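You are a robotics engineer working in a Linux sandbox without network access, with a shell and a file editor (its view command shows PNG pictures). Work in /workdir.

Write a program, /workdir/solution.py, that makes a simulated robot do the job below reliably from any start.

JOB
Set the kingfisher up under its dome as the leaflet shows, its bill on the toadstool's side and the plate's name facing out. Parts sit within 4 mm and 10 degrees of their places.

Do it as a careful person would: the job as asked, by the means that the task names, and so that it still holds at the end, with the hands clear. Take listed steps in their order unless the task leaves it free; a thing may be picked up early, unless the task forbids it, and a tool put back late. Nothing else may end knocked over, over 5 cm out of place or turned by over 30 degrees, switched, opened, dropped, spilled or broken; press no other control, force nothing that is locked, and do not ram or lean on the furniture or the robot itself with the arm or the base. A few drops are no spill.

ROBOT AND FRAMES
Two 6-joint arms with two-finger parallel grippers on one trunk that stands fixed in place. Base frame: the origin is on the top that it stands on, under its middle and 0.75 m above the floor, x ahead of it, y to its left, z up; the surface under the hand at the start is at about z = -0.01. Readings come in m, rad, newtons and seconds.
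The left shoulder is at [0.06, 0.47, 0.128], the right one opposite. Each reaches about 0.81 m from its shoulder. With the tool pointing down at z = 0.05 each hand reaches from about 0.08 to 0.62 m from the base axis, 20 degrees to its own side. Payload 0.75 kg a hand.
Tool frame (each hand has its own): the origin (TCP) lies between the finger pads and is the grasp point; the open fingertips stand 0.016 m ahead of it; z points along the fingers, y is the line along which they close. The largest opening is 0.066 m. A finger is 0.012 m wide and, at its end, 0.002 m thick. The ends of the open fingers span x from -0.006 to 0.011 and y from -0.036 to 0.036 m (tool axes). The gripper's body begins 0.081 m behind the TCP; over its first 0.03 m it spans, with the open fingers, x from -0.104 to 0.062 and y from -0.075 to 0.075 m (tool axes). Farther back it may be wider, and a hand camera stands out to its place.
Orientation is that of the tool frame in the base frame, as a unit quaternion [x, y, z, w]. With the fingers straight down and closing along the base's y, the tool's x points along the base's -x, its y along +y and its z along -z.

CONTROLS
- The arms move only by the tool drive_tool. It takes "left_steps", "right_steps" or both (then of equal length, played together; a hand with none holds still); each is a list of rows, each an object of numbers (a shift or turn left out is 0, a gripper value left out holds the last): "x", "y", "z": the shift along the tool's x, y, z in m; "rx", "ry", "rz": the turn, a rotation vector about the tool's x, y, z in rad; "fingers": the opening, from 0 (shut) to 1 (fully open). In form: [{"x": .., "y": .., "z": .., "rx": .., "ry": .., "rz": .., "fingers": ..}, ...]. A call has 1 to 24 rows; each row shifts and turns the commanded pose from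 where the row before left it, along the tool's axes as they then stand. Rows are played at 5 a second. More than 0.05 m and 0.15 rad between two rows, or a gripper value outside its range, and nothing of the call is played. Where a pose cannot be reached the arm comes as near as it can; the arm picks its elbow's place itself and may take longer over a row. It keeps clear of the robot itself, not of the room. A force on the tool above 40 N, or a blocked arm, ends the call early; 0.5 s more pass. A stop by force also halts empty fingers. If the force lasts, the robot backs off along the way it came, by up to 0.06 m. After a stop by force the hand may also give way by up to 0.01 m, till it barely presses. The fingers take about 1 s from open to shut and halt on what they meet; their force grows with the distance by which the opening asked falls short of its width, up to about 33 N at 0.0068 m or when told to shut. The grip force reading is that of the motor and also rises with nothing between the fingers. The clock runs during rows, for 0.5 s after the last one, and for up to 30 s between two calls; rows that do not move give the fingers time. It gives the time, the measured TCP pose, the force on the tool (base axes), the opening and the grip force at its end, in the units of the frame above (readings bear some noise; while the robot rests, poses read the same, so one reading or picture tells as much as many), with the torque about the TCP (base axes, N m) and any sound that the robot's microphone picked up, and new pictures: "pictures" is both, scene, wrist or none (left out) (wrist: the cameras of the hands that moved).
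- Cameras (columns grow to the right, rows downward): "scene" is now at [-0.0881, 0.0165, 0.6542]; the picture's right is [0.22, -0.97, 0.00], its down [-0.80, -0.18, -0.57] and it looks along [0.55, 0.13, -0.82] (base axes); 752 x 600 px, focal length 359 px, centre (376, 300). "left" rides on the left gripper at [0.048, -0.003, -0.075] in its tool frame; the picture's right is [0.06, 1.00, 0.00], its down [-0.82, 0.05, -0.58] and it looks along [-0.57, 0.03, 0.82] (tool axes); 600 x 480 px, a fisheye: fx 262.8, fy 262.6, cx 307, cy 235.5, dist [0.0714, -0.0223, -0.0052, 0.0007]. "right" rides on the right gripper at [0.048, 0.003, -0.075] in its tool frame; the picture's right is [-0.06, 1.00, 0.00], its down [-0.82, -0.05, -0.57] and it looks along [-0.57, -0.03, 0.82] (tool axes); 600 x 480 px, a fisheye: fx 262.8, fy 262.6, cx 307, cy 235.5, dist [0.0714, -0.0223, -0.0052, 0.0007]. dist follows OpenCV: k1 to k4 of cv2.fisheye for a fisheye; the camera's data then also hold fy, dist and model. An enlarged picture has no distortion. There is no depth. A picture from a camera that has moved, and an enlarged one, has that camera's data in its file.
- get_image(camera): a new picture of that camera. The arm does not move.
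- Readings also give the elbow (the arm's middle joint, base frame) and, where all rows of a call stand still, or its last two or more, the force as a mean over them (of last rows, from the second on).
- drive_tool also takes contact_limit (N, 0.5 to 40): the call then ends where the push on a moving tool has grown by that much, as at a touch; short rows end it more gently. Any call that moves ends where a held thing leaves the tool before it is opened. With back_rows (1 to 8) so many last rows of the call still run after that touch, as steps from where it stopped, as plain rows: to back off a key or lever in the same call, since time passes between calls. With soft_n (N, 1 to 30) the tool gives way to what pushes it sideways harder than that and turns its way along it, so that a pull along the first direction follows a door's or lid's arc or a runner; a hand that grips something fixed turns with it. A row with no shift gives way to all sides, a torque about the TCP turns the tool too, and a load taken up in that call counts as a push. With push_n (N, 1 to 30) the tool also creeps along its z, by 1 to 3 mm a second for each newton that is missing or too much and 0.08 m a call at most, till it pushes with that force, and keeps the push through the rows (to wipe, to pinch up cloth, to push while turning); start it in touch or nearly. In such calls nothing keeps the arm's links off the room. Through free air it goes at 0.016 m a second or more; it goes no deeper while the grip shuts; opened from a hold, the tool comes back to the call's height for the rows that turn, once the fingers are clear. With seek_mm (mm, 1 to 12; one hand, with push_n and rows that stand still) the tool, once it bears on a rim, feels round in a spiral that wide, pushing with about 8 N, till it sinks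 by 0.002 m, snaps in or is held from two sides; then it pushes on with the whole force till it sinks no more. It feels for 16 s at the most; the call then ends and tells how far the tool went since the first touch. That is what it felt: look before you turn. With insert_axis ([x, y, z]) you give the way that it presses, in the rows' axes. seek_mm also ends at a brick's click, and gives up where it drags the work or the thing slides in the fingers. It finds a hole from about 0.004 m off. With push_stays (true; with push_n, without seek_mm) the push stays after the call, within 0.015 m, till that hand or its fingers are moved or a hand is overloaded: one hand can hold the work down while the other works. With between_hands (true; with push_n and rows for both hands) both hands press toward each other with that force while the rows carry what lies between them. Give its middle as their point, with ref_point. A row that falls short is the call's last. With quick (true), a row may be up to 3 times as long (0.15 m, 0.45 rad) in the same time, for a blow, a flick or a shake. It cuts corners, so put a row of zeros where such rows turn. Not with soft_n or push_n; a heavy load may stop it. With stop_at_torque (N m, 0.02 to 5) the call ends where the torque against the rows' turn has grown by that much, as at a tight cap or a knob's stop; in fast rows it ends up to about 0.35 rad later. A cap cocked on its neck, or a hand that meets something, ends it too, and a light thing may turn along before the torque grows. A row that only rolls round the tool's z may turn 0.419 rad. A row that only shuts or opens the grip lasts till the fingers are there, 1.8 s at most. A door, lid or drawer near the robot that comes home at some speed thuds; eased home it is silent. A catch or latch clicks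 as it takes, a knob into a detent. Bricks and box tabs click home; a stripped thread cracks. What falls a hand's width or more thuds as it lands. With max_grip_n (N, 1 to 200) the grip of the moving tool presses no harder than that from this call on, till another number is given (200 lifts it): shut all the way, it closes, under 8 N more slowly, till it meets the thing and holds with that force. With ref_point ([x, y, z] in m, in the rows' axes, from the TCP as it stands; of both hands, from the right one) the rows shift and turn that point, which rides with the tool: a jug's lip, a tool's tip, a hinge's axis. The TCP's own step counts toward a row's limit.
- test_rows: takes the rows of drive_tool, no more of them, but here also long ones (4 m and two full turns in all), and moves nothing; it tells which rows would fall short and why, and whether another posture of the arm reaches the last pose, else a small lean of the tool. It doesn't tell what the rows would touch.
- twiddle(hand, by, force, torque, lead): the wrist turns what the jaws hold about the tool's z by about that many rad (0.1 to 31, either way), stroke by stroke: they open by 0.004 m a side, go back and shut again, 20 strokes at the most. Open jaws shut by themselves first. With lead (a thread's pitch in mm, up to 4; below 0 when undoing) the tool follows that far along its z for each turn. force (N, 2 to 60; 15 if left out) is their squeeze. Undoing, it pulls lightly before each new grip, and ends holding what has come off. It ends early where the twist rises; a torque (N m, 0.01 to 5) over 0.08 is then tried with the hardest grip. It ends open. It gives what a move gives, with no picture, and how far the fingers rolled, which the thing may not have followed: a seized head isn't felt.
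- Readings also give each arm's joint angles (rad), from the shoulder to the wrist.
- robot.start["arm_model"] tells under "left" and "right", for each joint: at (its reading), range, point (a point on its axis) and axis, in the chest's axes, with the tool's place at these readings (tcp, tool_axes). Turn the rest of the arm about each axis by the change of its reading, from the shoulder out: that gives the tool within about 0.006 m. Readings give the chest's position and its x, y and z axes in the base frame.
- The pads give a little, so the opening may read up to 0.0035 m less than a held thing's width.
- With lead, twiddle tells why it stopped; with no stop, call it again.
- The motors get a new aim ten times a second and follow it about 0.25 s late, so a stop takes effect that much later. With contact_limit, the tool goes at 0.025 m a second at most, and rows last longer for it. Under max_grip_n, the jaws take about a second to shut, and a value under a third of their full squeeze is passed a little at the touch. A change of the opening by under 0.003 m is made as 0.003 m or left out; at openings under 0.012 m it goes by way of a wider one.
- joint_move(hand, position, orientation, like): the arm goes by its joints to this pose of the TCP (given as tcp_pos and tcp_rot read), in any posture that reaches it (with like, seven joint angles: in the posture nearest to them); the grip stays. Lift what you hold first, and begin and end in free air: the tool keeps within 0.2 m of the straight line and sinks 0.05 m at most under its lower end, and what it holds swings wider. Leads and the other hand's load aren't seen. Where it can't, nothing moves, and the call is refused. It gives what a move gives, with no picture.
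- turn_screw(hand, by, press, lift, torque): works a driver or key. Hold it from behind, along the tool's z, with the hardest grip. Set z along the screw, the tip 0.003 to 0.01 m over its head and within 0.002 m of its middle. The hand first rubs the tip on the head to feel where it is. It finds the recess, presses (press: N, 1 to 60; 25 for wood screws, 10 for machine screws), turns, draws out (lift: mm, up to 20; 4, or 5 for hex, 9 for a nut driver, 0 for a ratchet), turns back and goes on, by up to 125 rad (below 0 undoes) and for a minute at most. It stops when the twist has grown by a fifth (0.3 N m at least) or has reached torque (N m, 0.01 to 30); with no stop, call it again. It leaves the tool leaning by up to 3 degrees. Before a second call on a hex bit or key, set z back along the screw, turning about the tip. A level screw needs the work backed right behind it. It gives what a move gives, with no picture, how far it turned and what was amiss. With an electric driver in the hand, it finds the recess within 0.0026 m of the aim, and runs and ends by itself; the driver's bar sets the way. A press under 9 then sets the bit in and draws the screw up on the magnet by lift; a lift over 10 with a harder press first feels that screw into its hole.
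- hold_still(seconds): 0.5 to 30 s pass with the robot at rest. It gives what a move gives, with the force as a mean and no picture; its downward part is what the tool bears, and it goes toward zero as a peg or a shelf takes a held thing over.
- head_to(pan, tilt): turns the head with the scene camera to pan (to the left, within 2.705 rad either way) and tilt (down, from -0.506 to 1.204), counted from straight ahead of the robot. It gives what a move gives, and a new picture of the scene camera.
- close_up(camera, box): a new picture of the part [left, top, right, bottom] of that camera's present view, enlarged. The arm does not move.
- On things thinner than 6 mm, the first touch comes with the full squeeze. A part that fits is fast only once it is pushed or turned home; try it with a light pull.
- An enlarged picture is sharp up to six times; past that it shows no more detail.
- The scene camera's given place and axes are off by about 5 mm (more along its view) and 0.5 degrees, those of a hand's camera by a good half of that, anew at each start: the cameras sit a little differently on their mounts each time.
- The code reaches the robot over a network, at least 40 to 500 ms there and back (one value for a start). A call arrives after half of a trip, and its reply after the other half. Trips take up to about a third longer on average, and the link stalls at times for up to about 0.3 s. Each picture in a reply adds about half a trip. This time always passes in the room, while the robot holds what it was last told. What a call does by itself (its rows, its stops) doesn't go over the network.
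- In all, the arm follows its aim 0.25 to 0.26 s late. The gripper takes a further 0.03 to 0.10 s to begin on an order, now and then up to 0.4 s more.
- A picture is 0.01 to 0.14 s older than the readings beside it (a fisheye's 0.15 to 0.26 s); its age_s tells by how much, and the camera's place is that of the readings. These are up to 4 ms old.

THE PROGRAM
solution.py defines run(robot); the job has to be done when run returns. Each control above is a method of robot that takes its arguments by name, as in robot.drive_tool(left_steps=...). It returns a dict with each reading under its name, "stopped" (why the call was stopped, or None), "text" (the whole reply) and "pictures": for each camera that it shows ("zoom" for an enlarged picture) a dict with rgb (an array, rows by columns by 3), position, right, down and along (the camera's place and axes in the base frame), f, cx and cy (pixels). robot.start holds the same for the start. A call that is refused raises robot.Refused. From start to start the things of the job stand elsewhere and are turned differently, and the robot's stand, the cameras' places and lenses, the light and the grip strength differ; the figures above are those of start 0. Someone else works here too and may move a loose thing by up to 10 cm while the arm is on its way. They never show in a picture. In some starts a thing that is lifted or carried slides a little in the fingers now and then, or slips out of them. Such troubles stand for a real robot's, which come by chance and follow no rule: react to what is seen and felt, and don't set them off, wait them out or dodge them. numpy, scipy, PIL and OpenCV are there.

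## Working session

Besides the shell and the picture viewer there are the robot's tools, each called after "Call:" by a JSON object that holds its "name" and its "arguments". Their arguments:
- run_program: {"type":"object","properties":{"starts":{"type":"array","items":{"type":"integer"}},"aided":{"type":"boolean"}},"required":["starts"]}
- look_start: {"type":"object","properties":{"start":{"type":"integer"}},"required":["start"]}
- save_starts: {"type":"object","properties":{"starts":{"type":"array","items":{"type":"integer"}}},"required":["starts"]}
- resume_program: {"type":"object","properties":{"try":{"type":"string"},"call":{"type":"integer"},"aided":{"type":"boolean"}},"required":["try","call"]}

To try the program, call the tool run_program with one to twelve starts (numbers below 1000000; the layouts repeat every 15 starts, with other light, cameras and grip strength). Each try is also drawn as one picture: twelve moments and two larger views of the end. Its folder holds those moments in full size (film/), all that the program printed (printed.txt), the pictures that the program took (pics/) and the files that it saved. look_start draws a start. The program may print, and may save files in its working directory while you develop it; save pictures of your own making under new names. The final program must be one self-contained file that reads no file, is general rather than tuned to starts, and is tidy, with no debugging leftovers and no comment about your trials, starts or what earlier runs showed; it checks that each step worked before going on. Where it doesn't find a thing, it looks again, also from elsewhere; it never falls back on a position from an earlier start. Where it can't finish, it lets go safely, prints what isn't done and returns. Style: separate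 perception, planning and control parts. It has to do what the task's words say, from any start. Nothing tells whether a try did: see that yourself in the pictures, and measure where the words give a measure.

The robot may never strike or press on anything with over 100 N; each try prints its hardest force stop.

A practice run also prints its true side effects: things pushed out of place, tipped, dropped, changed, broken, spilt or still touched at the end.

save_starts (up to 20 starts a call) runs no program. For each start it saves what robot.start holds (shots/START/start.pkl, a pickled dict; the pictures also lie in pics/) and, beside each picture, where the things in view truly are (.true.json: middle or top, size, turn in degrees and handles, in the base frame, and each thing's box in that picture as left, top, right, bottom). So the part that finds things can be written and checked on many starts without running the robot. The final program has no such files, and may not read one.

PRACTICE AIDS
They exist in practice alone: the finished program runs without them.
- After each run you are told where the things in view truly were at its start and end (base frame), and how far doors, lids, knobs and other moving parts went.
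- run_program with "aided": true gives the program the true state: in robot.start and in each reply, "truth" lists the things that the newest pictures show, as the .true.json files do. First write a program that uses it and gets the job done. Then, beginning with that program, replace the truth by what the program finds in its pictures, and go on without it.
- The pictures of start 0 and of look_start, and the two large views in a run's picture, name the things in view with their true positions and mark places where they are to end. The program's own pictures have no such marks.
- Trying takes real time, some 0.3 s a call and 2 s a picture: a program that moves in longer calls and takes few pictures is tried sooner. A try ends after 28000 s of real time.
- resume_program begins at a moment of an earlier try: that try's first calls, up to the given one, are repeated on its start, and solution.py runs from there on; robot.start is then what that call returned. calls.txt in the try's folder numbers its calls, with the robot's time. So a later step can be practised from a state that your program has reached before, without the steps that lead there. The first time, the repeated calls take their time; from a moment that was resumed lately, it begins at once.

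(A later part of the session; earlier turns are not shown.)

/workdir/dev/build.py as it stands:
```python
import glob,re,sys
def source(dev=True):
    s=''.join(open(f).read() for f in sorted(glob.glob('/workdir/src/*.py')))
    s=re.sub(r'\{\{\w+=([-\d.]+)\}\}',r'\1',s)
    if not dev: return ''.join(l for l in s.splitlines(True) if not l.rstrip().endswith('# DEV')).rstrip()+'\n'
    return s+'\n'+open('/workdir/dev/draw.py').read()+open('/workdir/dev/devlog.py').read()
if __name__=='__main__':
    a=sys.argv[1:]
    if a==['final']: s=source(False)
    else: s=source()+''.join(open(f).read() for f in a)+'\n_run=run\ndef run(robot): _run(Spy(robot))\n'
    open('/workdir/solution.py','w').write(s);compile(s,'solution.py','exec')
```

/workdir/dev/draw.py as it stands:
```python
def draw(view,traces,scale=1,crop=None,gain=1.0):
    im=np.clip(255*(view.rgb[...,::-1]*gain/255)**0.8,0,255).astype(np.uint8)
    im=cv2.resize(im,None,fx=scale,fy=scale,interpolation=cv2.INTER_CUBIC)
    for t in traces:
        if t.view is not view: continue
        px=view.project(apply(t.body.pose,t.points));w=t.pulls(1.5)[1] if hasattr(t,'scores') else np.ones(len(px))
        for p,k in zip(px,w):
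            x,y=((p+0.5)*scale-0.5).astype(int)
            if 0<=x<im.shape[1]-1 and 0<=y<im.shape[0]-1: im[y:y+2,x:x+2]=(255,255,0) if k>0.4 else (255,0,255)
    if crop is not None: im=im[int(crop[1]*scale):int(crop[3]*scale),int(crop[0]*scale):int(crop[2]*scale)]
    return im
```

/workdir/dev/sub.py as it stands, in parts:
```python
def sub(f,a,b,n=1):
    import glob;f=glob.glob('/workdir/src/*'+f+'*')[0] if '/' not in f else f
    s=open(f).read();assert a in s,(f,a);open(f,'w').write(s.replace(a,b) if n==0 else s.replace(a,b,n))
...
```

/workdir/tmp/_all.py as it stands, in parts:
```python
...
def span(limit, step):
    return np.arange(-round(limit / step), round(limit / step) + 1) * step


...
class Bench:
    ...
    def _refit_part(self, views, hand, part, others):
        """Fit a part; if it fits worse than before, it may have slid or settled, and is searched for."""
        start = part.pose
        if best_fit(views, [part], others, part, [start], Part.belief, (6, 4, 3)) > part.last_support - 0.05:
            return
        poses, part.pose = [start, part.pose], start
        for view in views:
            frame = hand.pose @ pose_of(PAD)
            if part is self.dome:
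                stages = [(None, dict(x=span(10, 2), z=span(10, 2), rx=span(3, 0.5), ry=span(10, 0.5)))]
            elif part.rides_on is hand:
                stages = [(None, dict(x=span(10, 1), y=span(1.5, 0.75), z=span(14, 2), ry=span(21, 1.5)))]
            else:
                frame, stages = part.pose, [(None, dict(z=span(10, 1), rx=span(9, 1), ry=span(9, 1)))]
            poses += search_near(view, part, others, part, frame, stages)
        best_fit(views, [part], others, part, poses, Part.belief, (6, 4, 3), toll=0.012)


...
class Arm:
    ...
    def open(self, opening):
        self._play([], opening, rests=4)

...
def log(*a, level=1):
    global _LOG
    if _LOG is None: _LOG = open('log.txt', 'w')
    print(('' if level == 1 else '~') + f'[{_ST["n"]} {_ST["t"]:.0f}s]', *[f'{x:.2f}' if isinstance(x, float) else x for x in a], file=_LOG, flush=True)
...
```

```bash
cd /workdir && cat src/10_geom.py src/25_models.py src/30_track.py
```

```text
import itertools
from dataclasses import dataclass

import cv2
import numpy as np
from scipy.ndimage import gaussian_filter1d, uniform_filter1d
from scipy.spatial import ConvexHull
from scipy.spatial.transform import Rotation

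MM = 0.001
DEG = np.pi / 180
UP = np.array([0.0, 0.0, 1.0])
IDENTITY = np.eye(4)


class Failure(Exception):
    """A step did not work."""


# ----------------------------------------------------------------------------
# Geometry: poses are 4 x 4 matrices
# ----------------------------------------------------------------------------

def pose_of(position=(0, 0, 0), turn=(0, 0, 0)):
    pose = np.eye(4)
    pose[:3, :3] = Rotation.from_rotvec(turn).as_matrix()
    pose[:3, 3] = position
    return pose


def upright(position, yaw):
    return pose_of(position, (0, 0, yaw))


def inverse(pose):
    result = np.eye(4)
    result[:3, :3] = pose[:3, :3].T
    result[:3, 3] = -pose[:3, :3].T @ pose[:3, 3]
    return result


def apply(pose, points):
    return np.asarray(points) @ pose[:3, :3].T + pose[:3, 3]


def nudged(pose, shift=(0, 0, 0), turn=(0, 0, 0)):
    """The pose shifted, and turned about its own origin, along the base's axes."""
    result = pose_of(pose[:3, 3] + shift, turn)
    result[:3, :3] = result[:3, :3] @ pose[:3, :3]
    return result


def raised(pose, height):
    return nudged(pose, UP * height)


def backed(pose, distance):
    return pose @ pose_of(-UP * distance)


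def difference(pose, other):
    """The shift and turn (six numbers, base axes) that take `other` to `pose`."""
    turn = Rotation.from_matrix(pose[:3, :3] @ other[:3, :3].T).as_rotvec()
    return np.r_[pose[:3, 3] - other[:3, 3], turn]


def length(vector):
    return np.linalg.norm(vector, axis=-1)


def extent(move):
    """One size for a shift and turn, in which a radian counts as 0.3 m."""
    return max(length(move[:3]), 0.3 * length(move[3:]))


def unit(vector):
    return vector / np.maximum(length(vector), 1e-12)[..., None]


def yaw_of(pose):
    return np.arctan2(pose[1, 0] - pose[0, 1], pose[0, 0] + pose[1, 1])


def lean_of(pose):
    return np.arccos(np.clip(pose[2, 2], -1, 1))


def wrapped(angle):
    return (angle + np.pi) % (2 * np.pi) - np.pi


# Limits of each colour's log brightness, log red/green and log blue/green.
COLOURS = {
    "table": ((4.2, 5.1), (-0.12, 0.0), (-0.40, -0.24)),
    "wood": ((3.8, 5.6), (0.22, 0.55), (-0.90, -0.42)),
    "moss": ((3.2, 5.0), (-0.2, 0.03), (-1.3, -0.45)),
    "ebony": ((2.5, 4.2), (0.02, 0.35), (-0.4, 0.0)),
    "hole": ((0.0, 3.4), (-0.2, 0.4), (-0.8, 0.1)),
    "bark": ((2.9, 4.45), (0.15, 0.5), (-0.7, -0.2)),
    "stem": ((3.0, 4.7), (-0.15, 0.15), (-1.6, -0.55)),
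    "cap": ((3.0, 5.2), (0.65, 2.2), (-1.1, 0.1)),
    "cream": ((3.7, 5.6), (0.02, 0.4), (-0.6, -0.12)),
    "brass": ((3.0, 5.4), (0.05, 0.7), (-2.0, -0.7)),
    "blue": ((2.4, 5.0), (-1.9, -0.2), (-0.2, 0.4)),
    "rust": ((3.2, 4.9), (0.3, 1.0), (-1.3, -0.4)),
    "horn": ((2.5, 4.1), (-0.05, 0.35), (-0.5, 0.0)),
    "wire": ((3.0, 5.6), (-0.15, 0.4), (-0.8, 0.0)),
    "finger": ((0.0, 4.0), (-0.1, 0.2), (-0.5, 0.05)),
    "paper": ((4.8, 5.7), (0.03, 0.2), (-0.3, -0.08)),
    "glass": ((0.0, 9.0), (-9.0, 9.0), (-9.0, 9.0)),
    "glass rim": ((0.0, 9.0), (-0.25, 0.1), (-0.5, 0.0)),
}
TONE_TOLERANCE = np.array([0.2, 0.05, 0.08])
TABLE_RGB = np.array([112.0, 120.0, 85.0])

# Places on the plinth, in mm from the middle of the moss; the plate's slot is on the -y side.
MORTISE = (6, 0)
RUSH_HOLES = ((-22, 36), (26, 36))
TOADSTOOL_HOLE = (-20, -38)
SLOT = (0, -78.5)
RIM_LEVEL = -7
WIRE_Y = 6.5
STUMP_HEIGHT = 32
KNOB = 182.8


def plinth_shape():
    solids = [turned([(92, -30), (92, -26.4)], "ebony", sides=48),
              turned([(89.1, -26.4), (89.1, -9.2), (87.9, RIM_LEVEL)], "ebony", sides=48),
              turned([(62, RIM_LEVEL), (62, 0)], "moss", sides=24)]
    holes = [Hole(oblong(8.35, 5.3, -1.2, MORTISE)), Hole(oblong(15.7, 2.7, RIM_LEVEL - 1.2, SLOT)),
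             Hole(ring(3.3, -1.2, at=TOADSTOOL_HOLE))]
    return Shape(solids, holes + [Hole(ring(2.25, -1.2, at=at)) for at in RUSH_HOLES], margin=-0.5)


def block_shape(half_length, half_width):
    return Shape([box((-half_length, half_length), (-half_width, half_width), (-24, 0), "wood", True)],
                 margin=-0.5)


def stump_shape():
    """Two seven-sided columns make the fourteen ridges."""
    tiers = ([({{s_r0=18.75}}, 0), ({{s_r1=15.03}}, {{s_z1=8.86}})], [({{s_r1=15.03}}, {{s_z1=8.86}}), ({{s_r2=15.62}}, 32)])
    solids = [turned(tier, "bark", sides=7, phase=phase)
              for tier in tiers for phase in (0.25, 0.75)]
    solids.append(box((-{{s_tx=7.91}}, {{s_tx=7.91}}), (-{{s_ty=4.94}}, {{s_ty=4.94}}), ({{s_tz=-14.87}}, 0), "wood"))
    return Shape(solids, [Hole(ring({{s_hr=1.76}}, {{s_hz=30.88}}, at=(0, y))) for y in (-WIRE_Y, WIRE_Y)],
                 margin=0.2, ragged=True)


def bulrush_shape():
    return Shape([turned([({{r_p0=1.41}}, -15), ({{r_p=1.97}}, {{r_pz=-13.9}}), ({{r_p=1.97}}, 0)], "stem", sides=12),
                  turned([({{r_c=4.37}}, 0), ({{r_c=4.37}}, {{r_cz=3.96}})], "stem"),
                  turned([({{r_s0=1.99}}, {{r_cz=3.96}}), ({{r_s1=2.04}}, {{r_z0=66.44}})], "stem", sides=12),
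                  turned([({{r_h0=4.21}}, {{r_z0=66.44}}), ({{r_h=6.41}}, {{r_z1=68.96}}), ({{r_h=6.41}}, {{r_z2=96.89}}), ({{r_h3=2.84}}, {{r_z3=101.08}})], "bark"),
                  turned([({{r_t=0.8}}, {{r_z3=101.08}}), ({{r_t=0.8}}, {{r_z4=109.78}})], "stem", sides=8)], margin=0.5, lathed=True)


def toadstool_shape():
    """The crown of the cap is left untraced, as its spots blur the outline."""
    brim = [({{t_r0=9.2}}, 18), ({{t_r1=11.65}}, 20), ({{t_r2=11.84}}, 23), ({{t_r3=11.72}}, 27), ({{t_r4=10.32}}, 29)]
    crown = [brim[-1], (8.8, 31), (3.3, 34.5)]
    return Shape([turned([({{t_p0=1.76}}, -15), ({{t_p=3.06}}, {{t_pz=-12.99}}), ({{t_p=3.06}}, 0)], "cream"),
                  turned([({{t_s0=6.57}}, 0), ({{t_s1=5.11}}, {{t_sz=6.29}})], "cream"),
                  turned([({{t_s1=5.11}}, {{t_sz=6.29}}), ({{t_s2=4.85}}, 18)], "cream"),
                  turned(brim, "cap"), turned(crown)], margin=0.5, ragged=True, lathed=True)


def bird_shape():
    """The bill points along -x; the wires hang from the origin."""
    tail, nape = (28.3, 0, 5.2), (-18.2, 0, 56.7)
    solids = [limb(tail, nape, [(0.02, {{b_s0=-1}}, {{b_d0=3.2}}, {{b_w0=7}}), (0.2, {{b_s1=-0.7}}, {{b_d1=10.4}}, {{b_w1=11.2}}), (0.42, {{b_s2=-1.3}}, {{b_d2=14.3}}, {{b_w2=14.8}}),
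                                (0.68, {{b_s3=-2}}, {{b_d3=15.4}}, {{b_w3=17.3}})], "blue", 16),
              limb(tail, nape, [(0.6, {{b_s4=-2.9}}, {{b_d4=15.6}}, {{b_w4=13.3}}), (0.8, {{b_s6=-2.4}}, {{b_d6=9.4}}, {{b_w6=13.4}}), (1, {{b_s5=-0.8}}, {{b_d5=9.3}}, {{b_w5=10.5}})], "blue", 16),
              limb(tail, nape, [(0.12, {{c_s0=-8.3}}, 2, 3), (0.36, {{c_s1=-9.8}}, {{c_d1=8.6}}, {{c_w1=10.9}}), (0.56, {{c_s2=-8.1}}, {{c_d2=10.3}}, {{c_w2=12.6}}), (0.95, {{c_s3=-10.2}}, 4, 5)], "rust", 16),
              egg(({{h_x=-19.2}}, 0, {{h_z=60.3}}), ({{h_a=12.5}}, {{h_b=11.5}}, {{h_c=11.6}}), "blue"),
              limb((-31, 0, {{l_z0=59.8}}), ({{l_x=-51.2}}, 0, {{l_z1=57.2}}), [(0, 0, {{l_d0=3.4}}, {{l_w0=3.5}}), (1, 0, {{l_d1=0.6}}, {{l_w1=0.6}})], "horn", 6)]
    for side in (-1, 1):
        ankle = np.array([{{a_x=0.1}}, side * {{a_y=5.4}}, {{a_z=2}}])
        solids.append(turned([({{w_t=1.1}}, -14), ({{w_r=1.5}}, {{w_z0=-13}}), ({{w_r=1.5}}, 0)], "wire", sides=12, at=(0, side * WIRE_Y)))
        solids.append(rod(ankle, ({{g_x=5.6}}, side * {{g_y=5.5}}, 12), {{g_r=0.8}}, "horn"))
        solids += [rod(ankle, ankle + toe, {{o_r=0.5}}, "horn")
                   for toe in (({{o_x1=-5.4}}, -{{o_y=2.5}}, {{o_z=0.1}}), ({{o_x0=-6.6}}, 0, {{o_z=0.1}}), ({{o_x1=-5.4}}, {{o_y=2.5}}, {{o_z=0.1}}), ({{o_x2=3.8}}, 0, {{o_z=0.1}}))]
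    return Shape(solids, margin=0.5, ragged=True)


def plate_shape():
    return Shape([box((-{{p_x=22.76}}, {{p_x=22.76}}), (-{{p_y=1.49}}, {{p_y=1.49}}), ({{p_z0=0.25}}, {{p_z1=18.43}}), "brass", True),
                  box((-{{p_tx=14.95}}, {{p_tx=14.95}}), (-{{p_ty=1.5}}, {{p_ty=1.5}}), ({{p_tz=-9.14}}, {{p_z0=0.25}}), "brass")], margin=0.5)


def dome_shape():
    bell = [({{d_r=66.9}}, 0)] + [({{d_r=66.9}} * np.cos(angle), {{d_z=99.3}} + {{d_h=62.8}} * np.sin(angle)) for angle in np.linspace(0, 1.45, 12)]
    knob = egg((0, 0, KNOB), ({{k_r=14}}, {{k_r=14}}, {{k_h=13.2}}), "glass")
    return Shape([turned(bell, "glass", sides=36), knob, turned([(12, 162), (9, 174)])],
                 [GlassRim(ring({{d_ri=65.8}}, {{d_rz=1.1}}, 48))], clear=True, lathed=True)


def leaflet_shape():
    """A tent of card; the origin is the middle of the printed face's lower edge."""
    return Shape([Solid([(x, y, z) for x in (-210, 210) for y, z in ((0, 0), (193, 0), (96, 265))], "paper")])


def mast_shape(head):
    """The robot's turret and the mast up to its head."""
    mast = np.vstack([ring(35, 0, 8), ring(35, head[2] / MM, 8, at=head[:2] / MM)])
    return Shape([turned([(72, -10), (72, 85)]), turned([(45, 85), (45, 160)]), Solid(mast)], clear=True)


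def pedestal_shape():
    """The foot of an arm, with most of the room that the robot keeps round it."""
    return Shape([turned([(108, -10), (108, 72), (98, 88)]), turned([(55, 88), (35, 160)])], clear=True)


def finger_shape(side):
    root = [(-18.8, 4.4, -30), (15.3, 4.4, -30), (-15.8, 19, -30), (17.6, 19, -30)]
    tip = list(itertools.product((-2.4, 7.6), (-0.15, 1.2), (16,)))
    knuckle = list(itertools.product((-27, 25), (7, 24), (-55, -80)))
    mirror = (1, side, 1)
    return Shape([Solid(np.multiply(tip + root, mirror), "finger"),
                  Solid(np.multiply(root + knuckle, mirror) + (0, 0, 0.5))], margin=1.0)


def hand_shape():
    """The rail, the wrist, the hand camera and the housing opposite it."""
    return Shape([box((-26, 26), (-76, 76), (-108, -80)), box((-32, 32), (-36, 36), (-215, -108)),
                  box((38, 66), (-15, 10), (-100, -71)), box((-118, -26), (-24, 24), (-150, -98))],
                 margin=3.0)


def link_shape(half_width, span):
    return Shape([box((-half_width, half_width), (-half_width, half_width), span)], margin=8.0)


# ----------------------------------------------------------------------------
# Perception: fitting shapes to the edges in pictures
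# ----------------------------------------------------------------------------

def tones(rgb):
    """Log brightness, log red/green and log blue/green."""
    logs = np.log(np.asarray(rgb, np.float32) + 10)
    return np.stack([logs.mean(-1), logs[..., 0] - logs[..., 1], logs[..., 2] - logs[..., 1]], -1)


def likeness(tone, limits):
    """1 for a tone within a colour's limits, falling to 0 outside them."""
    outside = np.maximum(np.maximum(limits[..., 0] - tone, tone - limits[..., 1]), 0)
    return np.exp(-0.5 * ((outside / TONE_TOLERANCE) ** 2).sum(-1))


class Body:
    """Something with a pose: a thing with a shape, or a camera without one.

    The pose of a body that rides on another is given in that one's frame.
    """

    def __init__(self, name, shape, pose=IDENTITY, rides_on=None):
        self.name, self.shape, self.local, self.rides_on = name, shape, pose, rides_on

    @property
    def pose(self):
        return self.local if self.rides_on is None else self.rides_on.pose @ self.local

    @pose.setter
    def pose(self, pose):
        self.local = pose if self.rides_on is None else inverse(self.rides_on.pose) @ pose

    def ride_on(self, carrier):
        pose, self.rides_on = self.pose, carrier
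        self.pose = pose

    def chain(self):
        """The body and all that carries it."""
        return [self] + ([] if self.rides_on is None else self.rides_on.chain())


class View:
    """A picture without distortion, and the body of the camera that took it."""

    def __init__(self, picture, camera, gains=1.0):
        self.rgb = np.asarray(picture["rgb"], np.float32) * np.float32(gains)
        self.smooth = cv2.GaussianBlur(self.rgb, (0, 0), 0.7)
        self.f = picture["f"]
        self.centre = np.array([picture["cx"], picture["cy"]]) - 0.5
        self.size = np.array(self.rgb.shape[1::-1])
        self.camera = camera

    def project(self, points):
        local = apply(inverse(self.camera.pose), points)
        return self.centre + self.f * local[..., :2] / np.maximum(local[..., 2:], 1e-4)

    def holds(self, pixels, border=0):
        return ((pixels >= border) & (pixels <= self.size - 1 - border)).all(-1)

    def on_level(self, pixels, z):
        """The points at height z that the pixels show."""
        pixels, pose = np.asarray(pixels, float), self.camera.pose
        rays = np.concatenate([(pixels - self.centre) / self.f, np.ones_like(pixels[..., :1])], -1)
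        rays = rays @ pose[:3, :3].T
        return pose[:3, 3] + rays * (z - pose[2, 3]) / np.minimum(rays[..., 2:], -1e-3)

    def colours_at(self, pixels):
        flat = pixels.reshape(len(pixels), -1, 2).astype(np.float32)
        found = cv2.remap(self.smooth, flat, None, cv2.INTER_LINEAR, borderMode=cv2.BORDER_REPLICATE)
        return found.reshape(pixels.shape[:-1] + (3,))

    def mask(self, colour):
        return (likeness(tones(self.smooth), np.array(COLOURS[colour])) > 0.7).astype(np.uint8)


class Trace:
    """The edge points of one body that a view should show, and the picture's edges near them."""

    SPACING = 5

    def __init__(self, view, body, others):
        self.view, self.body = view, body
        pose, eye = body.pose, view.camera.pose[:3, 3]
        found = [edges.seen_from(apply(inverse(pose), eye)) for edges in body.shape.traced]
        group = np.concatenate([np.full(len(f[0]), i) for i, f in enumerate(found)])
        points, tangents, outward, outline = (np.concatenate(column) for column in zip(*found))
        pixels = view.project(apply(pose, points))
        keep = np.flatnonzero(view.holds(pixels, 5))
        cells = np.c_[pixels[keep] // self.SPACING, group[keep]] @ [1, 1e3, 1e6]
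        keep = keep[np.unique(cells, return_index=True)[1]]
        hidden, blends = self._sight(eye, apply(pose, points[keep]), group[keep], others)
        hidden |= blends & body.shape.ragged
        keep = keep[~hidden]
        self.points, self.pixels, self.group = points[keep], pixels[keep], group[keep]
        self.contrasts = outline[keep] & ~blends[~hidden] & (not body.shape.clear)
        along = unit(view.project(apply(pose, self.points + 1e-4 * tangents[keep])) - self.pixels)
        out = view.project(apply(pose, self.points + 1e-4 * unit(outward[keep]))) - self.pixels
        normals = np.c_[along[:, 1], -along[:, 0]]
        self.normals = normals * np.where((normals * out).sum(1) < 0, -1, 1)[:, None]

    def _sight(self, eye, points, group, others):
        """Which points are hidden, and which lie before a background of their own colour."""
        traced = self.body.shape.traced
        colours = np.array([edges.colour for edges in traced])[group]
        reach, rays = length(points - eye), unit(points - eye)
        hidden, blends = np.zeros(len(points), bool), np.zeros(len(points), bool)
        behind = np.full(len(points), np.inf)
        for body in [self.body] + [other for other in others if other is not self.body]:
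            if body.shape.clear or body is self.view.camera.rides_on:
                continue
            own, back = body is self.body, inverse(body.pose)
            local_eye, local_rays = apply(back, eye), rays @ back[:3, :3].T
            for solid in body.shape.solids:
                entry, leave = solid.stretch(local_eye, local_rays,
                                             -0.03 * MM if own else body.shape.margin)
                hit = entry < leave
                slack = np.where(own & (colours == "hole"), 8 * MM, 0.05 * MM)
                hidden |= hit & (entry < reach - slack)
                nearest = hit & (entry < behind)
                behind[nearest] = entry[nearest]
                blends[nearest] = colours[nearest] == solid.colour
        return hidden, blends

    def search(self, reach):
        """Find the likeliest edges within `reach` pixels across each point."""
        steps = np.arange(-reach - 5, reach + 6)
        along = self.normals[:, ::-1] * [1, -1]
        grid = (self.pixels[:, None, None] + steps[:, None, None] * self.normals[:, None, None]
                + np.linspace(-3, 3, 5)[:, None] * along[:, None, None])
        profile = self.view.colours_at(grid).mean(2)
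        level = uniform_filter1d(profile.mean(-1), 9, axis=1) + 20
        jump = length(np.gradient(profile, axis=1))
        limits = np.array([COLOURS[edges.colour] for edges in self.body.shape.traced])[self.group]
        own = likeness(tones(uniform_filter1d(profile, 3, axis=1)), limits[:, None])
        band = np.array([isinstance(edges, GlassRim) for edges in self.body.shape.traced])[self.group]
        if band.any():
            jump[band] = self._paleness(profile[band])
            own[band] = np.roll(own[band], -3, axis=1)
        before, middle, after = jump[:, 4:-6], jump[:, 5:-5], jump[:, 6:-4]
        strength = (middle / level[:, 5:-5]) ** 2
        faint = 0.015 if self.body.shape.clear else 0.04
        score = strength / (strength + faint ** 2) * (0.03 + 0.97 * own[:, 2:-8])
        score *= 1 - 0.7 * self.contrasts[:, None] * own[:, 8:-2]
        score *= (middle >= before) & (middle > after) & self.view.holds(grid[:, 5:-5, 2], 2)
        best = np.argsort(-score, axis=1)[:, :5]
        fraction = 0.5 * (before - after) / np.minimum(before - 2 * middle + after, -1e-6)
        self.offsets = np.take_along_axis(steps[5:-5] + np.clip(fraction, -0.5, 0.5), best, 1)
        self.scores = np.take_along_axis(score, best, 1)

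    def _paleness(self, profile):
        """By how much a band as wide as the dome's rim is paler than both its sides."""
        depth = length(self.body.pose[:3, 3] - self.view.camera.pose[:3, 3])
        half = int(np.clip(0.5 * GlassRim.WIDTH * self.view.f / depth + 2, 2, 5))
        pale = gaussian_filter1d(profile @ (-0.2, 0.3, 0.7), 0.3 * half, axis=1)
        inner, outer = np.roll(pale, half, axis=1), np.roll(pale, -half, axis=1)
        return np.maximum(pale - (inner + outer) / 2 - 0.35 * abs(inner - outer), 0)

    def pulls(self, blur):
        """How far each point is drawn along its normal (pixels), and with what weight."""
        moved = self.view.project(apply(self.body.pose, self.points)) - self.pixels
        gaps = self.offsets - (moved * self.normals).sum(1)[:, None]
        votes = self.scores ** 2 * np.exp(-0.5 * (gaps / blur) ** 2)
        total = votes.sum(1)
        return (votes * gaps).sum(1) / (total + 1e-12), total / (total + 0.08)

    def slopes(self, free):
        """How each point moves along its normal as each free body shifts and turns."""
        camera, points = self.view.camera.pose, apply(self.body.pose, self.points)
        local = apply(inverse(camera), points)
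        depth = np.maximum(local[:, 2:], 1e-3)
        push = np.c_[self.normals, -(self.normals * local[:, :2] / depth).sum(1)]
        push = (push * self.view.f / depth) @ camera[:3, :3].T
        columns = []
        for body in free:
            sign = int(body in self.body.chain()) - int(body in self.view.camera.chain())
            columns.append(sign * np.c_[push, np.cross(points - body.pose[:3, 3], push)])
        return np.hstack(columns)


class Belief:
    """How far a body may be from its expected pose (else its present one), in mm and degrees.

    Shift and turn count along the axes of `frame` (given in the body's own) and about its origin.
    """

    def __init__(self, body, shift, turn, frame=IDENTITY, expected=None):
        self.body, self.frame = body, frame
        self.expected = body.local if expected is None else expected
        self.spread = np.r_[np.broadcast_to(shift, 3) * MM, np.broadcast_to(turn, 3) * DEG]
        if body.shape is not None and body.shape.lathed:
            self.spread[5] = 0.01 * DEG

    def terms(self):
        """The scaled deviation from the expected pose, and its slopes."""
        error = difference(inverse(self.expected @ self.frame) @ self.body.local @ self.frame, np.eye(4))
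        pose = self.body.pose
        frame = pose @ self.frame
        axes, arm = frame[:3, :3].T, frame[:3, 3] - pose[:3, 3]
        slopes = np.block([[axes, np.cross(arm, axes)], [np.zeros((3, 3)), axes]])
        return error / self.spread, slopes / self.spread[:, None]


def fit(views, traced, others, beliefs, reaches=(16, 8, 4, 3)):
    """Move the bodies of `beliefs` till the edges of `traced` lie on those in the views.

    `others` only hide things. Returns the traces of the last pass.
    """
    free = [belief.body for belief in beliefs]
    traces = []
    for reach in reaches:
        traces = [Trace(view, body, traced + others) for view in views for body in traced]
        traces = [trace for trace in traces if len(trace.points)]
        for trace in traces:
            trace.search(reach)
        for blur in np.geomspace(0.6 * reach, max(0.2 * reach, 0.8), 6 if free else 0):
            normal, right = np.zeros((6 * len(free),) * 2), np.zeros(6 * len(free))
            for trace in traces:
                pull, weight = trace.pulls(blur)
                slopes = trace.slopes(free)
                weighted = slopes.T * weight / (0.5 + blur) ** 2
                normal += weighted @ slopes
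                right += weighted @ pull
            for i, belief in enumerate(beliefs):
                error, slopes = belief.terms()
                block = slice(6 * i, 6 * i + 6)
                normal[block, block] += slopes.T @ slopes
                right[block] -= slopes.T @ error
            steps = np.linalg.solve(normal, right).reshape(-1, 6)
            for body, step in sorted(zip(free, steps), key=lambda pair: -len(pair[0].chain())):
                body.pose = nudged(body.pose, step[:3], step[3:])
    return traces


def support(traces, body=None, view=None):
    """The share of the expected edge points (of one body, in one view) that the pictures confirm."""
    weights = [trace.pulls(1.5)[1] for trace in traces if body in (None, trace.body) and view in (None, trace.view)]
    return sum(weight.sum() for weight in weights) / (sum(map(len, weights)) + 8)
```

```bash
cd /workdir && cat dev/sub.py && cat tmp/replay.py && cat src/50_chain.py && cat dev/sm dev/lg
```

```text
def sub(f,a,b,n=1):
    import glob;f=glob.glob('/workdir/src/*'+f+'*')[0] if '/' not in f else f
    s=open(f).read();assert a in s,(f,a);open(f,'w').write(s.replace(a,b) if n==0 else s.replace(a,b,n))
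def cut(f,a,b,new):
    import glob;f=glob.glob('/workdir/src/*'+f+'*')[0] if '/' not in f else f
    s=open(f).read();i=s.index(a);j=s.index(b,i+1) if b else len(s);open(f,'w').write(s[:i]+new+s[j:])
import sys,time;sys.path.insert(0,'tmp')
from refit import *
base.log=lambda *a,level=1:None
class S: dome=None
for name in sys.argv[1].split(','):
    K=[k for k in ALL(*sys.argv[2:]) if k['name']==name];J=[];sup=[];t0=time.time();Z=[]
    for k in K:
        if not k['held'] and k['kind']!='grip': continue
        vs,B,p,hand=load(k);B.remove(p);part=Part(name,p.shape);part.pose=p.pose;part.ride_on(hand);S.dome=part if name=='dome' else None
        if k['kind']=='grip': loc=part.local;last=support(fit(vs,[part],B,[],(3,)));continue
        part.local=loc;part.last_support=last;Bench._refit_part(S,vs,hand,part,B)
        last=support(fit(vs,[part],B,[part.belief()],(6,4,3)));sup.append(last)
        j=(apply(part.local,part.shape.centre)-apply(loc,part.shape.centre))/MM;J.append(length(j[::2]));loc=part.local
        if J[-1]>2: print('  ',k['run'][5:],k['call'],k['kind'],j.round(1),round(last,2))
        if k['kind']=='in' and name!='bird':
            tip=UP*part.shape.corners[:,2].min();o=(apply(inverse(B[0].pose)@part.pose,tip)-tip)/MM
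            c=np.array([(*x,0) for x in (MORTISE,*RUSH_HOLES,TOADSTOOL_HOLE)]+[(*SLOT,-7)]);o-=c[length(c-o).argmin()]
            d=unit((apply(inverse(B[0].pose),part.pose[:3,3])-apply(inverse(B[0].pose),vs[0].camera.pose[:3,3]))[:2]);Z.append((o[:2]@d,d[0]*o[1]-d[1]*o[0],o[2]))
    print(name,len(J),'jump',np.percentile(J,[50,90,99]),'sup',np.percentile(sup,[0,10,50]),'in',np.mean(Z,0) if Z else '',np.std(Z,0) if Z else '',round(time.time()-t0))
# ----------------------------------------------------------------------------
# Planning: the arm's kinematics
# ----------------------------------------------------------------------------

class Kinematics:
    """A six-joint arm: waist, shoulder (from upright), elbow, roll, pitch and spin."""

    def __init__(self, model, chest):
        points = np.array(model["point"]) + chest
        self.shoulder = points[1]
        upper, fore = points[3] - points[1], points[5] - points[3]
        self.upper, self.fore = length(upper), length(fore)
        self.hand = length(np.array(model["tcp"]) + chest - points[5])
        crank = model["at"][3] - np.arccos(unit(upper) @ unit(fore))
        mirror = np.sign(model["axis"][0][2])
        self.signs = np.array([mirror, 1, 1, mirror, 1, mirror])
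        self.zero = np.array([0, crank, -crank, 0, 0, 0])
        self.limits = np.delete(model["range"], 2, 0) + self.zero[:, None]

    def links(self, joints):
        """The poses of the upper arm, the forearm and the tool, each with z along the link."""
        upper = upright(self.shoulder, joints[0]) @ pose_of(turn=(0, joints[1], 0))
        fore = upper @ pose_of(UP * self.upper, (0, joints[2], 0))
        wrist = fore @ pose_of(UP * self.fore, Rotation.from_euler("ZYZ", joints[3:]).as_rotvec())
        return upper, fore, wrist @ pose_of(UP * self.hand)

    def tool(self, joints):
        return self.links(joints)[2]

    def slopes(self, joints, point):
        """How a point of the tool frame moves with each joint."""
        moved = np.array([apply(self.tool(joints + 1e-4 * axis), point) for axis in np.eye(6)])
        return (moved - apply(self.tool(joints), point)).T / 1e-4

    def joints_read(self, angles, position):
        """The posture from the motors' rounded angles, refined by the finer reading of the TCP."""
        joints = np.delete(angles, 2) * self.signs + self.zero
        miss = position - self.tool(joints)[:3, 3]
        return joints + np.linalg.lstsq(self.slopes(joints, (0, 0, 0)), miss, rcond=0.05)[0]

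    def joints(self, tool):
        """The elbow-up, wrist-down posture for a pose; out of reach the arm is stretched toward it."""
        x, y, z = tool[:3, 3] - self.hand * tool[:3, 2] - self.shoulder
        cosine = (x * x + y * y + z * z - self.upper ** 2 - self.fore ** 2) / (2 * self.upper * self.fore)
        elbow = np.arccos(np.clip(cosine, -1, 1))
        shoulder = np.arctan2(np.hypot(x, y), z) - np.arctan2(self.fore * np.sin(elbow),
                                                              self.upper + self.fore * np.cos(elbow))
        waist = np.arctan2(y, x)
        wrist = Rotation.from_euler("ZY", [waist, shoulder + elbow]).as_matrix().T @ tool[:3, :3]
        return np.array([waist, shoulder, elbow, np.arctan2(wrist[1, 2], wrist[0, 2]),
                         np.arccos(np.clip(wrist[2, 2], -1, 1)), np.arctan2(wrist[2, 1], -wrist[2, 0])])

    def ease(self, joints):
        """How far (rad) a posture is from the joints' ends, a stretched arm and a straight wrist."""
        return min((joints - self.limits[:, 0]).min(), (self.limits[:, 1] - joints).min(),
                   (joints[2] - 0.3) / 2, (joints[4] - 0.1) / 2)

    def between(self, start, end, stride):
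        """Postures after `start` up to `end`, about a stride of the tool apart."""
        tools = [self.tool(joints) for joints in np.linspace(start, end, 7)]
        longest = max(extent(difference(after, before)) for before, after in zip(tools, tools[1:]))
        return list(np.linspace(start, end, int(6 * longest / stride) + 2)[1:])


#!/bin/bash
# short summary of runs: dev/sm 017
for d in /workdir/runs/$1*; do echo "== $(basename $d)"; python3 - $d <<'PY'
import sys,re
o='';n=0
for l in open(sys.argv[1]+'/log.txt'):
    if l[0]=='~': continue
    c=l[1:].split()[0];t=re.sub(r'\s+',' ',l.split('] ',1)[1].strip()) if '] ' in l else ''
    if t.startswith('grip'): w=t.split();o+=f' | {c} {w[1][:6]} {w[2][0]}{w[3][:-3]} #{w[4]} t{w[-1][:-3]} '
    elif t.startswith('line 2.5'): o+='l'
    elif t.startswith('lower'): o+='v'
    elif t.startswith('RESULT'): o+='+' if 'True' in t else '-'
    elif t.startswith('FAILURE'): o+=f' <{c}:{t[8:].replace("the arm was stopped: ","")[:64]}>'
    elif t.startswith('NOTE'): o+=f' ({c}:{t[5:60]})'
print(o)
PY
done
#!/bin/bash
# usage: lg RUN from to [pattern]
f=$(ls -d runs/$1*/ | tail -1)log.txt
sed 's/np.float64//g; s/  */ /g; s/\[ /[/g; s/ \]/]/g; s/\. / /g; s/\.\]/]/g' $f | awk -v a=${2:-0} -v b=${3:-99999} -v all=${ALL:-0} '{t=$1; if (substr(t,1,1)=="~" && !all) next; gsub(/[^0-9]/,"",t); if (t+0>=a && t+0<=b) print}' | grep -E "${4:-.}" | sed -E 's/^(~?)\[([0-9]+) [0-9]+s\]/\1\2/' | cut -c1-${W:-160}
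```

```bash
cd /workdir && python3 - <<'E'
import sys;sys.path.insert(0,'dev')
from sub import *
sub('45_',"x=span(10, 2), z=span(10, 2), rx=span(3, 0.5), ry=span(10, 0.5)","x=span(10, 2), z=span(10, 2), rx=span(2.25, 0.75), ry=span(9, 0.5)")
sub('45_',"y=span(1.5, 0.75), z=span(14, 2)","y=span(1, 1), z=span(14, 2)")
E
python3 dev/build.py && time python3 tmp/replay.py toadstool,plate,stump,bird,dome 017 021 2>&1 | tail -60
```

```text
   017_start2 142 lift [-1.5 -0.1 -1.5] 0.59
   017_start2 144  [ 2.9 -0.1 -0.8] 0.69
   017_start5 133 lift [-1.9  0.9  2.5] 0.54
   017_start5 135  [ 0.7  0.  -2.3] 0.73
   017_start8 147 lift [-0.6  0.9  3.7] 0.6
   017_start8 154 line [ 1.3 -0.1 -4.7] 0.78
   017_start9 133  [ 0.8 -0.  -3.1] 0.68
   021_start8 161 lift [-1.4  1.1  3.9] 0.6
   021_start8 163  [ 1.3 -0.  -4.5] 0.68
toadstool 142 jump [0.36 1.35 4.5 ] sup [0.54 0.6  0.69] in [0.06 0.18 0.64] [0.79 0.23 1.33] 18
   021_start13 248 lift [ 3.3  0.7 11. ] 0.84
plate 129 jump [0.41 0.96 1.92] sup [0.8  0.84 0.87] in [0.2  0.13 0.03] [1.04 0.73 0.88] 11
   017_start4 78  [0.2 0.1 6.8] 0.85
   021_start6 45 lift [-1.  0. -3.] 0.76
   021_start8 47 lift [ 0.9 -0.5 -1.9] 0.67
stump 159 jump [0.1  0.53 2.54] sup [0.6  0.7  0.82] in [-0.18  0.06  0.45] [0.32 0.3  0.37] 16
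bird 121 jump [0.25 0.93 1.47] sup [0.56 0.58 0.63] in   26
   017_start4 279 lift [-2.9 -0.4  4.8] 0.78
   021_start11 315 lower [ 0.2  1.1 -2.2] 0.86
   021_start13 323  [ 1.8 -0.1 -1.8] 0.83
   021_start15 280  [ 1.4 -0.3 -1.6] 0.83
dome 116 jump [0.22 1.09 2.53] sup [0.78 0.83 0.85] in [-5.43  0.73 -6.32] [0.84 1.71 0.43] 20
real	1m32.496s
user	1m26.891s
sys	0m5.178s
```

```bash
cd /workdir && ls runs | tail -20 | tr '\n' ' '; W=200 dev/lg 021_start16 30 60; python3 - <<'E'
import glob,re,numpy as np
np.set_printoptions(precision=1,suppress=True,linewidth=150)
for d in sorted(glob.glob('runs/017*')+glob.glob('runs/021*')):
    L=[]
    for l in open(d+'/log.txt'):
        if ' sup ' in l and l[0]!='~':
            a=re.findall(r'\[([^\]]*)\]',l)
            try: L.append([int(a[0].split()[0])]+[float(x) for x in a[4].split()])
            except Exception as e: pass
    L=np.array(L);D=np.diff(L[:,1:],axis=0);n=np.linalg.norm(D[:,:3],axis=1);r=np.linalg.norm(D[:,3:],axis=1);o=np.argsort(-n)[:3]
    print(d[5:],'med',np.median(L[:,1:],0),'max|t|',np.linalg.norm(L[:,1:4],axis=1).max().round(1),'jumps',[(int(L[i+1,0]),int(n[i]),int(r[i])) for i in o],int(L[-1,0]))
E
```

```text
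017_start4 017_start5 017_start6 017_start7 017_start8 017_start9 018_start4 018_start6 018_start8 019_start6 020_start6 020_start8 021_start11 021_start12 021_start13 021_start14 021_start15 021_start16 021_start6 021_start8 30 stump sup [85 85] [7 -0.8 82.9 0.2 0.4 -0.1] held [0.2 -0.2 23.1] [-6.5 6.7 3.4 -0.2 -0.6 -0.1] 28.60 [5 -6 -2]
30 line 68.67 [0.9 -0.7 82.9]
33 stump sup [82 85] [5.7 0.5 24.9 -0.2 -0.1 -0.2] held [0.2 -0.3 23.1] [-6.5 6.7 3.4 -0.2 -0.9 -0] 28.60 [8 -8 -1]
33 line 10.00 [-0.3 0.5 24.9]
36 stump sup [80 82 84 80] [5.6 0.2 17.3 -0.2 -0.3 -0.2] held [0.2 -0.2 23.2] [-6.5 6.9 3.4 -0.3 -1 -0] 28.50 [1 -1 4]
36 line 2.50 [-0.3 0.2 17.3]
38 stump sup [78 83] [5.7 -0.2 10.4 -0.2 -0.2 -0.1] held [0.2 -0.2 23.1] [-6.7 7.2 3.7 -0.2 -0.9 0] 28.50 [2 -1 3]
38 lower 6.85 [-0.2 -0.3 10.4]
40 stump sup [75 82] [6 0 3 -0.2 -0.2 0.1] held [0.2 -0.2 23.1] [-6.6 7 3.6 -0.3 -0.9 -0.1] 28.50 [1 -0 3]
40 lower 8.00 [0.1 -0 3]
42 stump sup [74 82] [6.2 0.4 0 -0 0 0] held [0.2 -0.3 23.1] [-6.6 7.2 3.5 -0.3 -0.9 -0.1] 28.50 [1 0 5]
42 lower 3.98 [0.2 0.4 0]
45 stump sup [79 83] [6.2 0 -0.6 0.2 1.5 -0.3] held [-11 9.3 67.6] [-6.2 7.2 3.6 -0.2 -0.8 -0.2] 40.50 [-1 -0 -6]
45 RESULT stump True [0.2 0 -0.6 0.2 1.5 -0.3]
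47 REPLY test_rows {'every row is in reach': ''}
47 grip bulrush left 12.00 0.01 [-16.5 -6 124.3 -2.5 37.6 4.4] tilt 25.00
51 bulrush sup [88 83] [-60 0 0 -0.3 0.2 -0] held [9.9 -30.5 134.1] [-3.2 -8.5 5.2 0.4 -0.1 -0.1] 32.40 [8 -2 2]
54 bulrush sup [88 86] [-60 -0 0.2 -0.1 -0.1 0] held [-2.2 -9.8 108.8] [-3 -7.7 6 0.6 -0.2 -0.1] 32.40 [-1 1 3]
57 bulrush sup [88 87] [-60 -0 0.4 0.2 -0.2 -0] held [-0.2 0.4 84] [-3 -8.1 6 0.7 -0.3 -0.3] 32.40 [-0 -0 6]
60 bulrush sup [88 79] [-60.3 0 21.3 -0.4 -0.3 -0.1] held [0 -0.2 83.6] [-3.1 -8.2 5.7 0.6 -0.3 -0.2] 11.90 [1 -1 -6]
60 seat bulrush 0.01 [-51.5 24.2 86.6 2.7 44.6 -5.5]
017_start10 med [ 4.8  8.8  2.7  1.4  1.7 -2.2] max|t| 19.4 jumps [(233, 21, 2), (206, 18, 6), (161, 14, 5)] 287
017_start2 med [ 0.7 -0.3 -1.  -0.5 -1.   0.6] max|t| 9.4 jumps [(258, 10, 2), (254, 8, 2), (63, 6, 2)] 279
017_start4 med [-5.7  0.6 -2.5 -1.1 -0.7  0.8] max|t| 11.6 jumps [(63, 18, 4), (97, 17, 4), (267, 14, 2)] 301
017_start5 med [7.8 8.  3.9 0.8 0.6 1.2] max|t| 15.0 jumps [(241, 15, 1), (52, 9, 1), (135, 9, 0)] 282Traceback (most recent call last):
  File "<stdin>", line 10, in <module>
IndexError: too many indices for array: array is 1-dimensional, but 2 were indexed
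```

```bash
cd /workdir && cat > dev/hl.py <<'E'
import glob,re,sys,numpy as np
np.set_printoptions(precision=1,suppress=True,linewidth=150)
for d in sorted(sum((glob.glob('runs/'+p+'*') for p in sys.argv[1:]),[])):
    L=[];N=[]
    for l in open(d+'/log.txt'):
        if ' sup ' in l and l[0]!='~':
            a=re.findall(r'\[([^\]]*)\]',l)
            try: L.append([int(a[0].split()[0])]+[float(x) for x in a[4].split()]);N.append(l.split('] ')[1][:2])
            except Exception as e: pass
    if len(L)<3: continue
    L=np.array(L);D=np.diff(L[:,1:],axis=0);n=np.linalg.norm(D[:,:3],axis=1);r=np.linalg.norm(D[:,3:],axis=1);o=np.argsort(-n)[:3]
    print(d[5:],'max',np.linalg.norm(L[:,1:4],axis=1).max().round(),np.linalg.norm(L[:,4:],axis=1).max().round(),'jumps',' '.join(f'{N[i+1]}{int(L[i+1,0])}:{int(n[i])}/{int(r[i])}' for i in o),int(L[-1,0]))
E
python3 dev/hl.py 017 021
```

```text
017_start10 max 19.0 4.0 jumps do233:21/2 pl206:18/6 bi161:14/5 287
017_start2 max 9.0 2.0 jumps do258:10/2 do254:8/2 bu63:6/2 279
017_start4 max 12.0 6.0 jumps st63:18/4 bu97:17/4 do267:14/2 301
017_start5 max 15.0 4.0 jumps do241:15/1 bu52:9/1 to135:9/0 282
017_start7 max 18.0 4.0 jumps do251:18/1 pl199:18/3 bi151:13/3 284
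017_start8 max 15.0 5.0 jumps bu61:17/5 bu76:16/1 bu117:11/1 169
017_start9 max 11.0 4.0 jumps pl240:16/3 bu55:15/2 bi170:15/3 407
021_start11 max 16.0 11.0 jumps bi203:19/10 st54:14/5 pl247:12/8 322
021_start12 max 16.0 4.0 jumps pl365:18/4 bi299:14/2 do403:9/1 467
021_start13 max 20.0 5.0 jumps pl264:16/4 bu51:16/0 pl237:13/2 374
021_start14 max 13.0 4.0 jumps do325:12/2 bi181:7/5 bi204:7/6 361
021_start15 max 13.0 3.0 jumps pl255:7/3 do261:7/3 pl248:7/2 300
021_start16 max 13.0 4.0 jumps do327:17/1 bu51:16/0 pl249:13/1 363
021_start6 max 17.0 3.0 jumps do307:14/1 bu76:12/2 pl265:8/2 354
021_start8 max 18.0 5.0 jumps st38:23/3 bu73:16/5 do262:16/1 322
```

```bash
cd /workdir && cat src/20_shapes.py | sed -n 1,151p; cat dev/build.py; ls dev tmp/*.py
```

```text
# ----------------------------------------------------------------------------
# Perception: shapes, built from convex solids and measured in millimetres
# ----------------------------------------------------------------------------

class Edges:
    """Points along edges, each with its direction and the normals of its two faces."""

    def __init__(self, starts, ends, first, second, colour, creases):
        spans = ends - starts
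        spacing = max(0.5 * MM, np.ptp(starts, axis=0).max() / 80)
        counts = np.ceil(length(spans) / spacing).astype(int)
        edge = np.repeat(np.arange(len(spans)), counts)
        along = np.concatenate([(np.arange(n) + 0.5) / n for n in counts])
        self.points = starts[edge] + along[:, None] * spans[edge]
        self.tangents = unit(spans)[edge]
        self.first, self.second = first[edge], second[edge]
        self.creases = creases[edge]
        self.colour = colour

    def seen_from(self, eye):
        """Points, directions, outward directions and is-outline flags of the edges that show."""
        rays = unit(eye - self.points)
        first, second = (rays * self.first).sum(1), (rays * self.second).sum(1)
        outline = first * second < 0
        shown = outline | (self.creases & (first > 0.12) & (second > 0.12))
        outward = self.first * abs(second)[:, None] + self.second * abs(first)[:, None]
        return self.points[shown], self.tangents[shown], outward[shown], outline[shown]


class Solid:
    """The convex hull of some corners. One without a colour hides things but is not traced."""

    def __init__(self, corners, colour=None, creases=False):
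        self.corners = np.asarray(corners, float) * MM
        self.colour = colour
        hull = ConvexHull(self.corners)
        self.planes = np.unique(hull.equations.round(7), axis=0)
        self.centre = (self.corners.min(0) + self.corners.max(0)) / 2
        self.radius = length(self.corners - self.centre).max()
        face, corner = np.nonzero(hull.neighbors > np.arange(len(hull.neighbors))[:, None])
        first, second = hull.equations[face, :3], hull.equations[hull.neighbors[face, corner], :3]
        starts = self.corners[hull.simplices[face, (corner + 1) % 3]]
        ends = self.corners[hull.simplices[face, (corner + 2) % 3]]
        bend = (first * second).sum(1)
        real = bend < 0.9999
        self.edges = Edges(starts[real], ends[real], first[real], second[real], colour,
                           (bend[real] < 0.4) & creases)

    def distance(self, points):
        """A lower bound of each point's distance from the solid; negative inside."""
        return (points @ self.planes[:, :3].T + self.planes[:, 3]).max(-1)

    def stretch(self, eye, rays, margin):
        """Where unit rays from the eye enter and leave the solid; they miss if entry > exit."""
        entry, leave = np.full(len(rays), np.inf), np.full(len(rays), -np.inf)
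        near = length(np.cross(rays, self.centre - eye)) < self.radius + 2 * abs(margin)
        if near.any():
            slope = rays[near] @ self.planes[:, :3].T
            slope[abs(slope) < 1e-9] = 1e-9
            reach = (margin - self.planes[:, :3] @ eye - self.planes[:, 3]) / slope
            entry[near] = np.where(slope < 0, reach, 0).max(1)
            leave[near] = np.where(slope > 0, reach, np.inf).min(1)
        return entry, leave


class Hole(Edges):
    """The dark mouth of a chamfered hole; its corners run anticlockwise."""

    def __init__(self, corners):
        self.corners = np.asarray(corners, float) * MM
        ends = np.roll(self.corners, -1, axis=0)
        inward = unit(np.cross(UP, ends - self.corners))
        super().__init__(self.corners, ends, unit(inward + UP), -inward, "hole",
                         np.ones(len(ends), bool))

    def seen_from(self, eye):
        rays = unit(eye - self.points)
        shown = ((rays * self.first).sum(1) > 0) & (rays[:, 2] > 0.25)
        return self.points[shown], self.tangents[shown], self.second[shown], self.creases[shown]


class GlassRim(Hole):
    """The middle of a pale band that shows all round, through glass."""

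    WIDTH = 2.5 * MM

    def __init__(self, corners):
        super().__init__(corners)
        self.colour = "glass rim"

    def seen_from(self, eye):
        return self.points, self.tangents, self.second, ~self.creases


class Shape:
    """Solids and holes. Edges of other things within `margin` of its outline are not trusted.

    A clear shape hides nothing; a ragged one has no true edges within its own colour;
    a lathed one is the same whichever way it is turned about its z.
    """

    def __init__(self, solids, holes=(), margin=0.0, clear=False, ragged=False, lathed=False):
        self.solids, self.holes, self.margin = solids, list(holes), margin * MM
        self.clear, self.ragged, self.lathed = clear, ragged, lathed
        self.traced = [solid.edges for solid in solids if solid.colour] + self.holes
        self.corners = np.vstack([solid.corners for solid in solids])
        self.centre = (self.corners.min(0) + self.corners.max(0)) / 2
        self.radius = length(self.corners - self.centre).max()
        points = np.vstack([self.corners] + [solid.edges.points for solid in solids])
        cells = np.round(points * 10 / self.radius)
        self.skin = points[np.unique(cells, axis=0, return_index=True)[1]]


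def ring(radius, z, sides=20, at=(0, 0), phase=0.0):
    angles = (np.arange(sides) + phase) * 2 * np.pi / sides
    return np.c_[at[0] + radius * np.cos(angles), at[1] + radius * np.sin(angles), np.full(sides, z)]


def turned(profile, colour=None, creases=False, **ring_options):
    """A solid of revolution from (radius, height) pairs."""
    return Solid(np.vstack([ring(r, z, **ring_options) for r, z in profile]), colour, creases)


def limb(start, end, sections, colour, sides=12):
    """Oval sections, each (share of the way, offset, half depth, half width), along a line."""
    way = np.subtract(end, start)
    deep = unit(np.cross((0, 1, 0), way))
    wide = unit(np.cross(way, deep))
    return Solid([start + share * way + (offset + depth * c) * deep + width * s * wide
                  for share, offset, depth, width in sections
                  for c, s, _ in ring(1, 0, sides, phase=0.5)], colour)


def rod(start, end, radius, colour):
    return limb(start, end, [(0, 0, radius, radius), (1, 0, radius, radius)], colour, sides=8)


def egg(centre, radii, colour):
    ball = np.vstack([ring(np.sin(angle), np.cos(angle), 16) for angle in np.linspace(0.2, np.pi - 0.2, 9)])
    return Solid(centre + ball * radii, colour)


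def box(xs, ys, zs, colour=None, creases=False):
    return Solid(list(itertools.product(xs, ys, zs)), colour, creases)


def oblong(half_x, half_y, z, at):
    return [(at[0] + sx * half_x, at[1] + sy * half_y, z)
            for sx, sy in ((1, 1), (-1, 1), (-1, -1), (1, -1))]


import glob,re,sys
def source(dev=True):
    s=''.join(open(f).read() for f in sorted(glob.glob('/workdir/src/*.py')))
    s=re.sub(r'\{\{\w+=([-\d.]+)\}\}',r'\1',s)
    if not dev: return ''.join(l for l in s.splitlines(True) if not l.rstrip().endswith('# DEV')).rstrip()+'\n'
    return s+'\n'+open('/workdir/dev/draw.py').read()+open('/workdir/dev/devlog.py').read()
if __name__=='__main__':
    a=sys.argv[1:]
    if a==['final']: s=source(False)
    else: s=source()+''.join(open(f).read() for f in a)+'\n_run=run\ndef run(robot): _run(Spy(robot))\n'
    open('/workdir/solution.py','w').write(s);compile(s,'solution.py','exec')
tmp/25_old.py
tmp/_all.py
tmp/a.py
tmp/crop.py
tmp/det.py
tmp/fb.py
tmp/fb2.py
tmp/fb3.py
tmp/fd.py
tmp/fp.py
tmp/good_021.py
tmp/k.py
tmp/lay.py
tmp/plan.py
tmp/plan2.py
tmp/plantest.py
tmp/probe.py
tmp/refit.py
tmp/replay.py
tmp/sc.py
tmp/sc2.py
tmp/sc3.py
tmp/sc4.py
tmp/sm.py
tmp/sm2.py

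dev:
base.py
build.py
devlog.py
draw.py
exlib.py
exp1.py
exp2.py
exp3.py
exp4.py
exp5.py
hl.py
ins
kin0.py
lg
mont.py
pm.py
slides
sm
sn.py
sub.py
```

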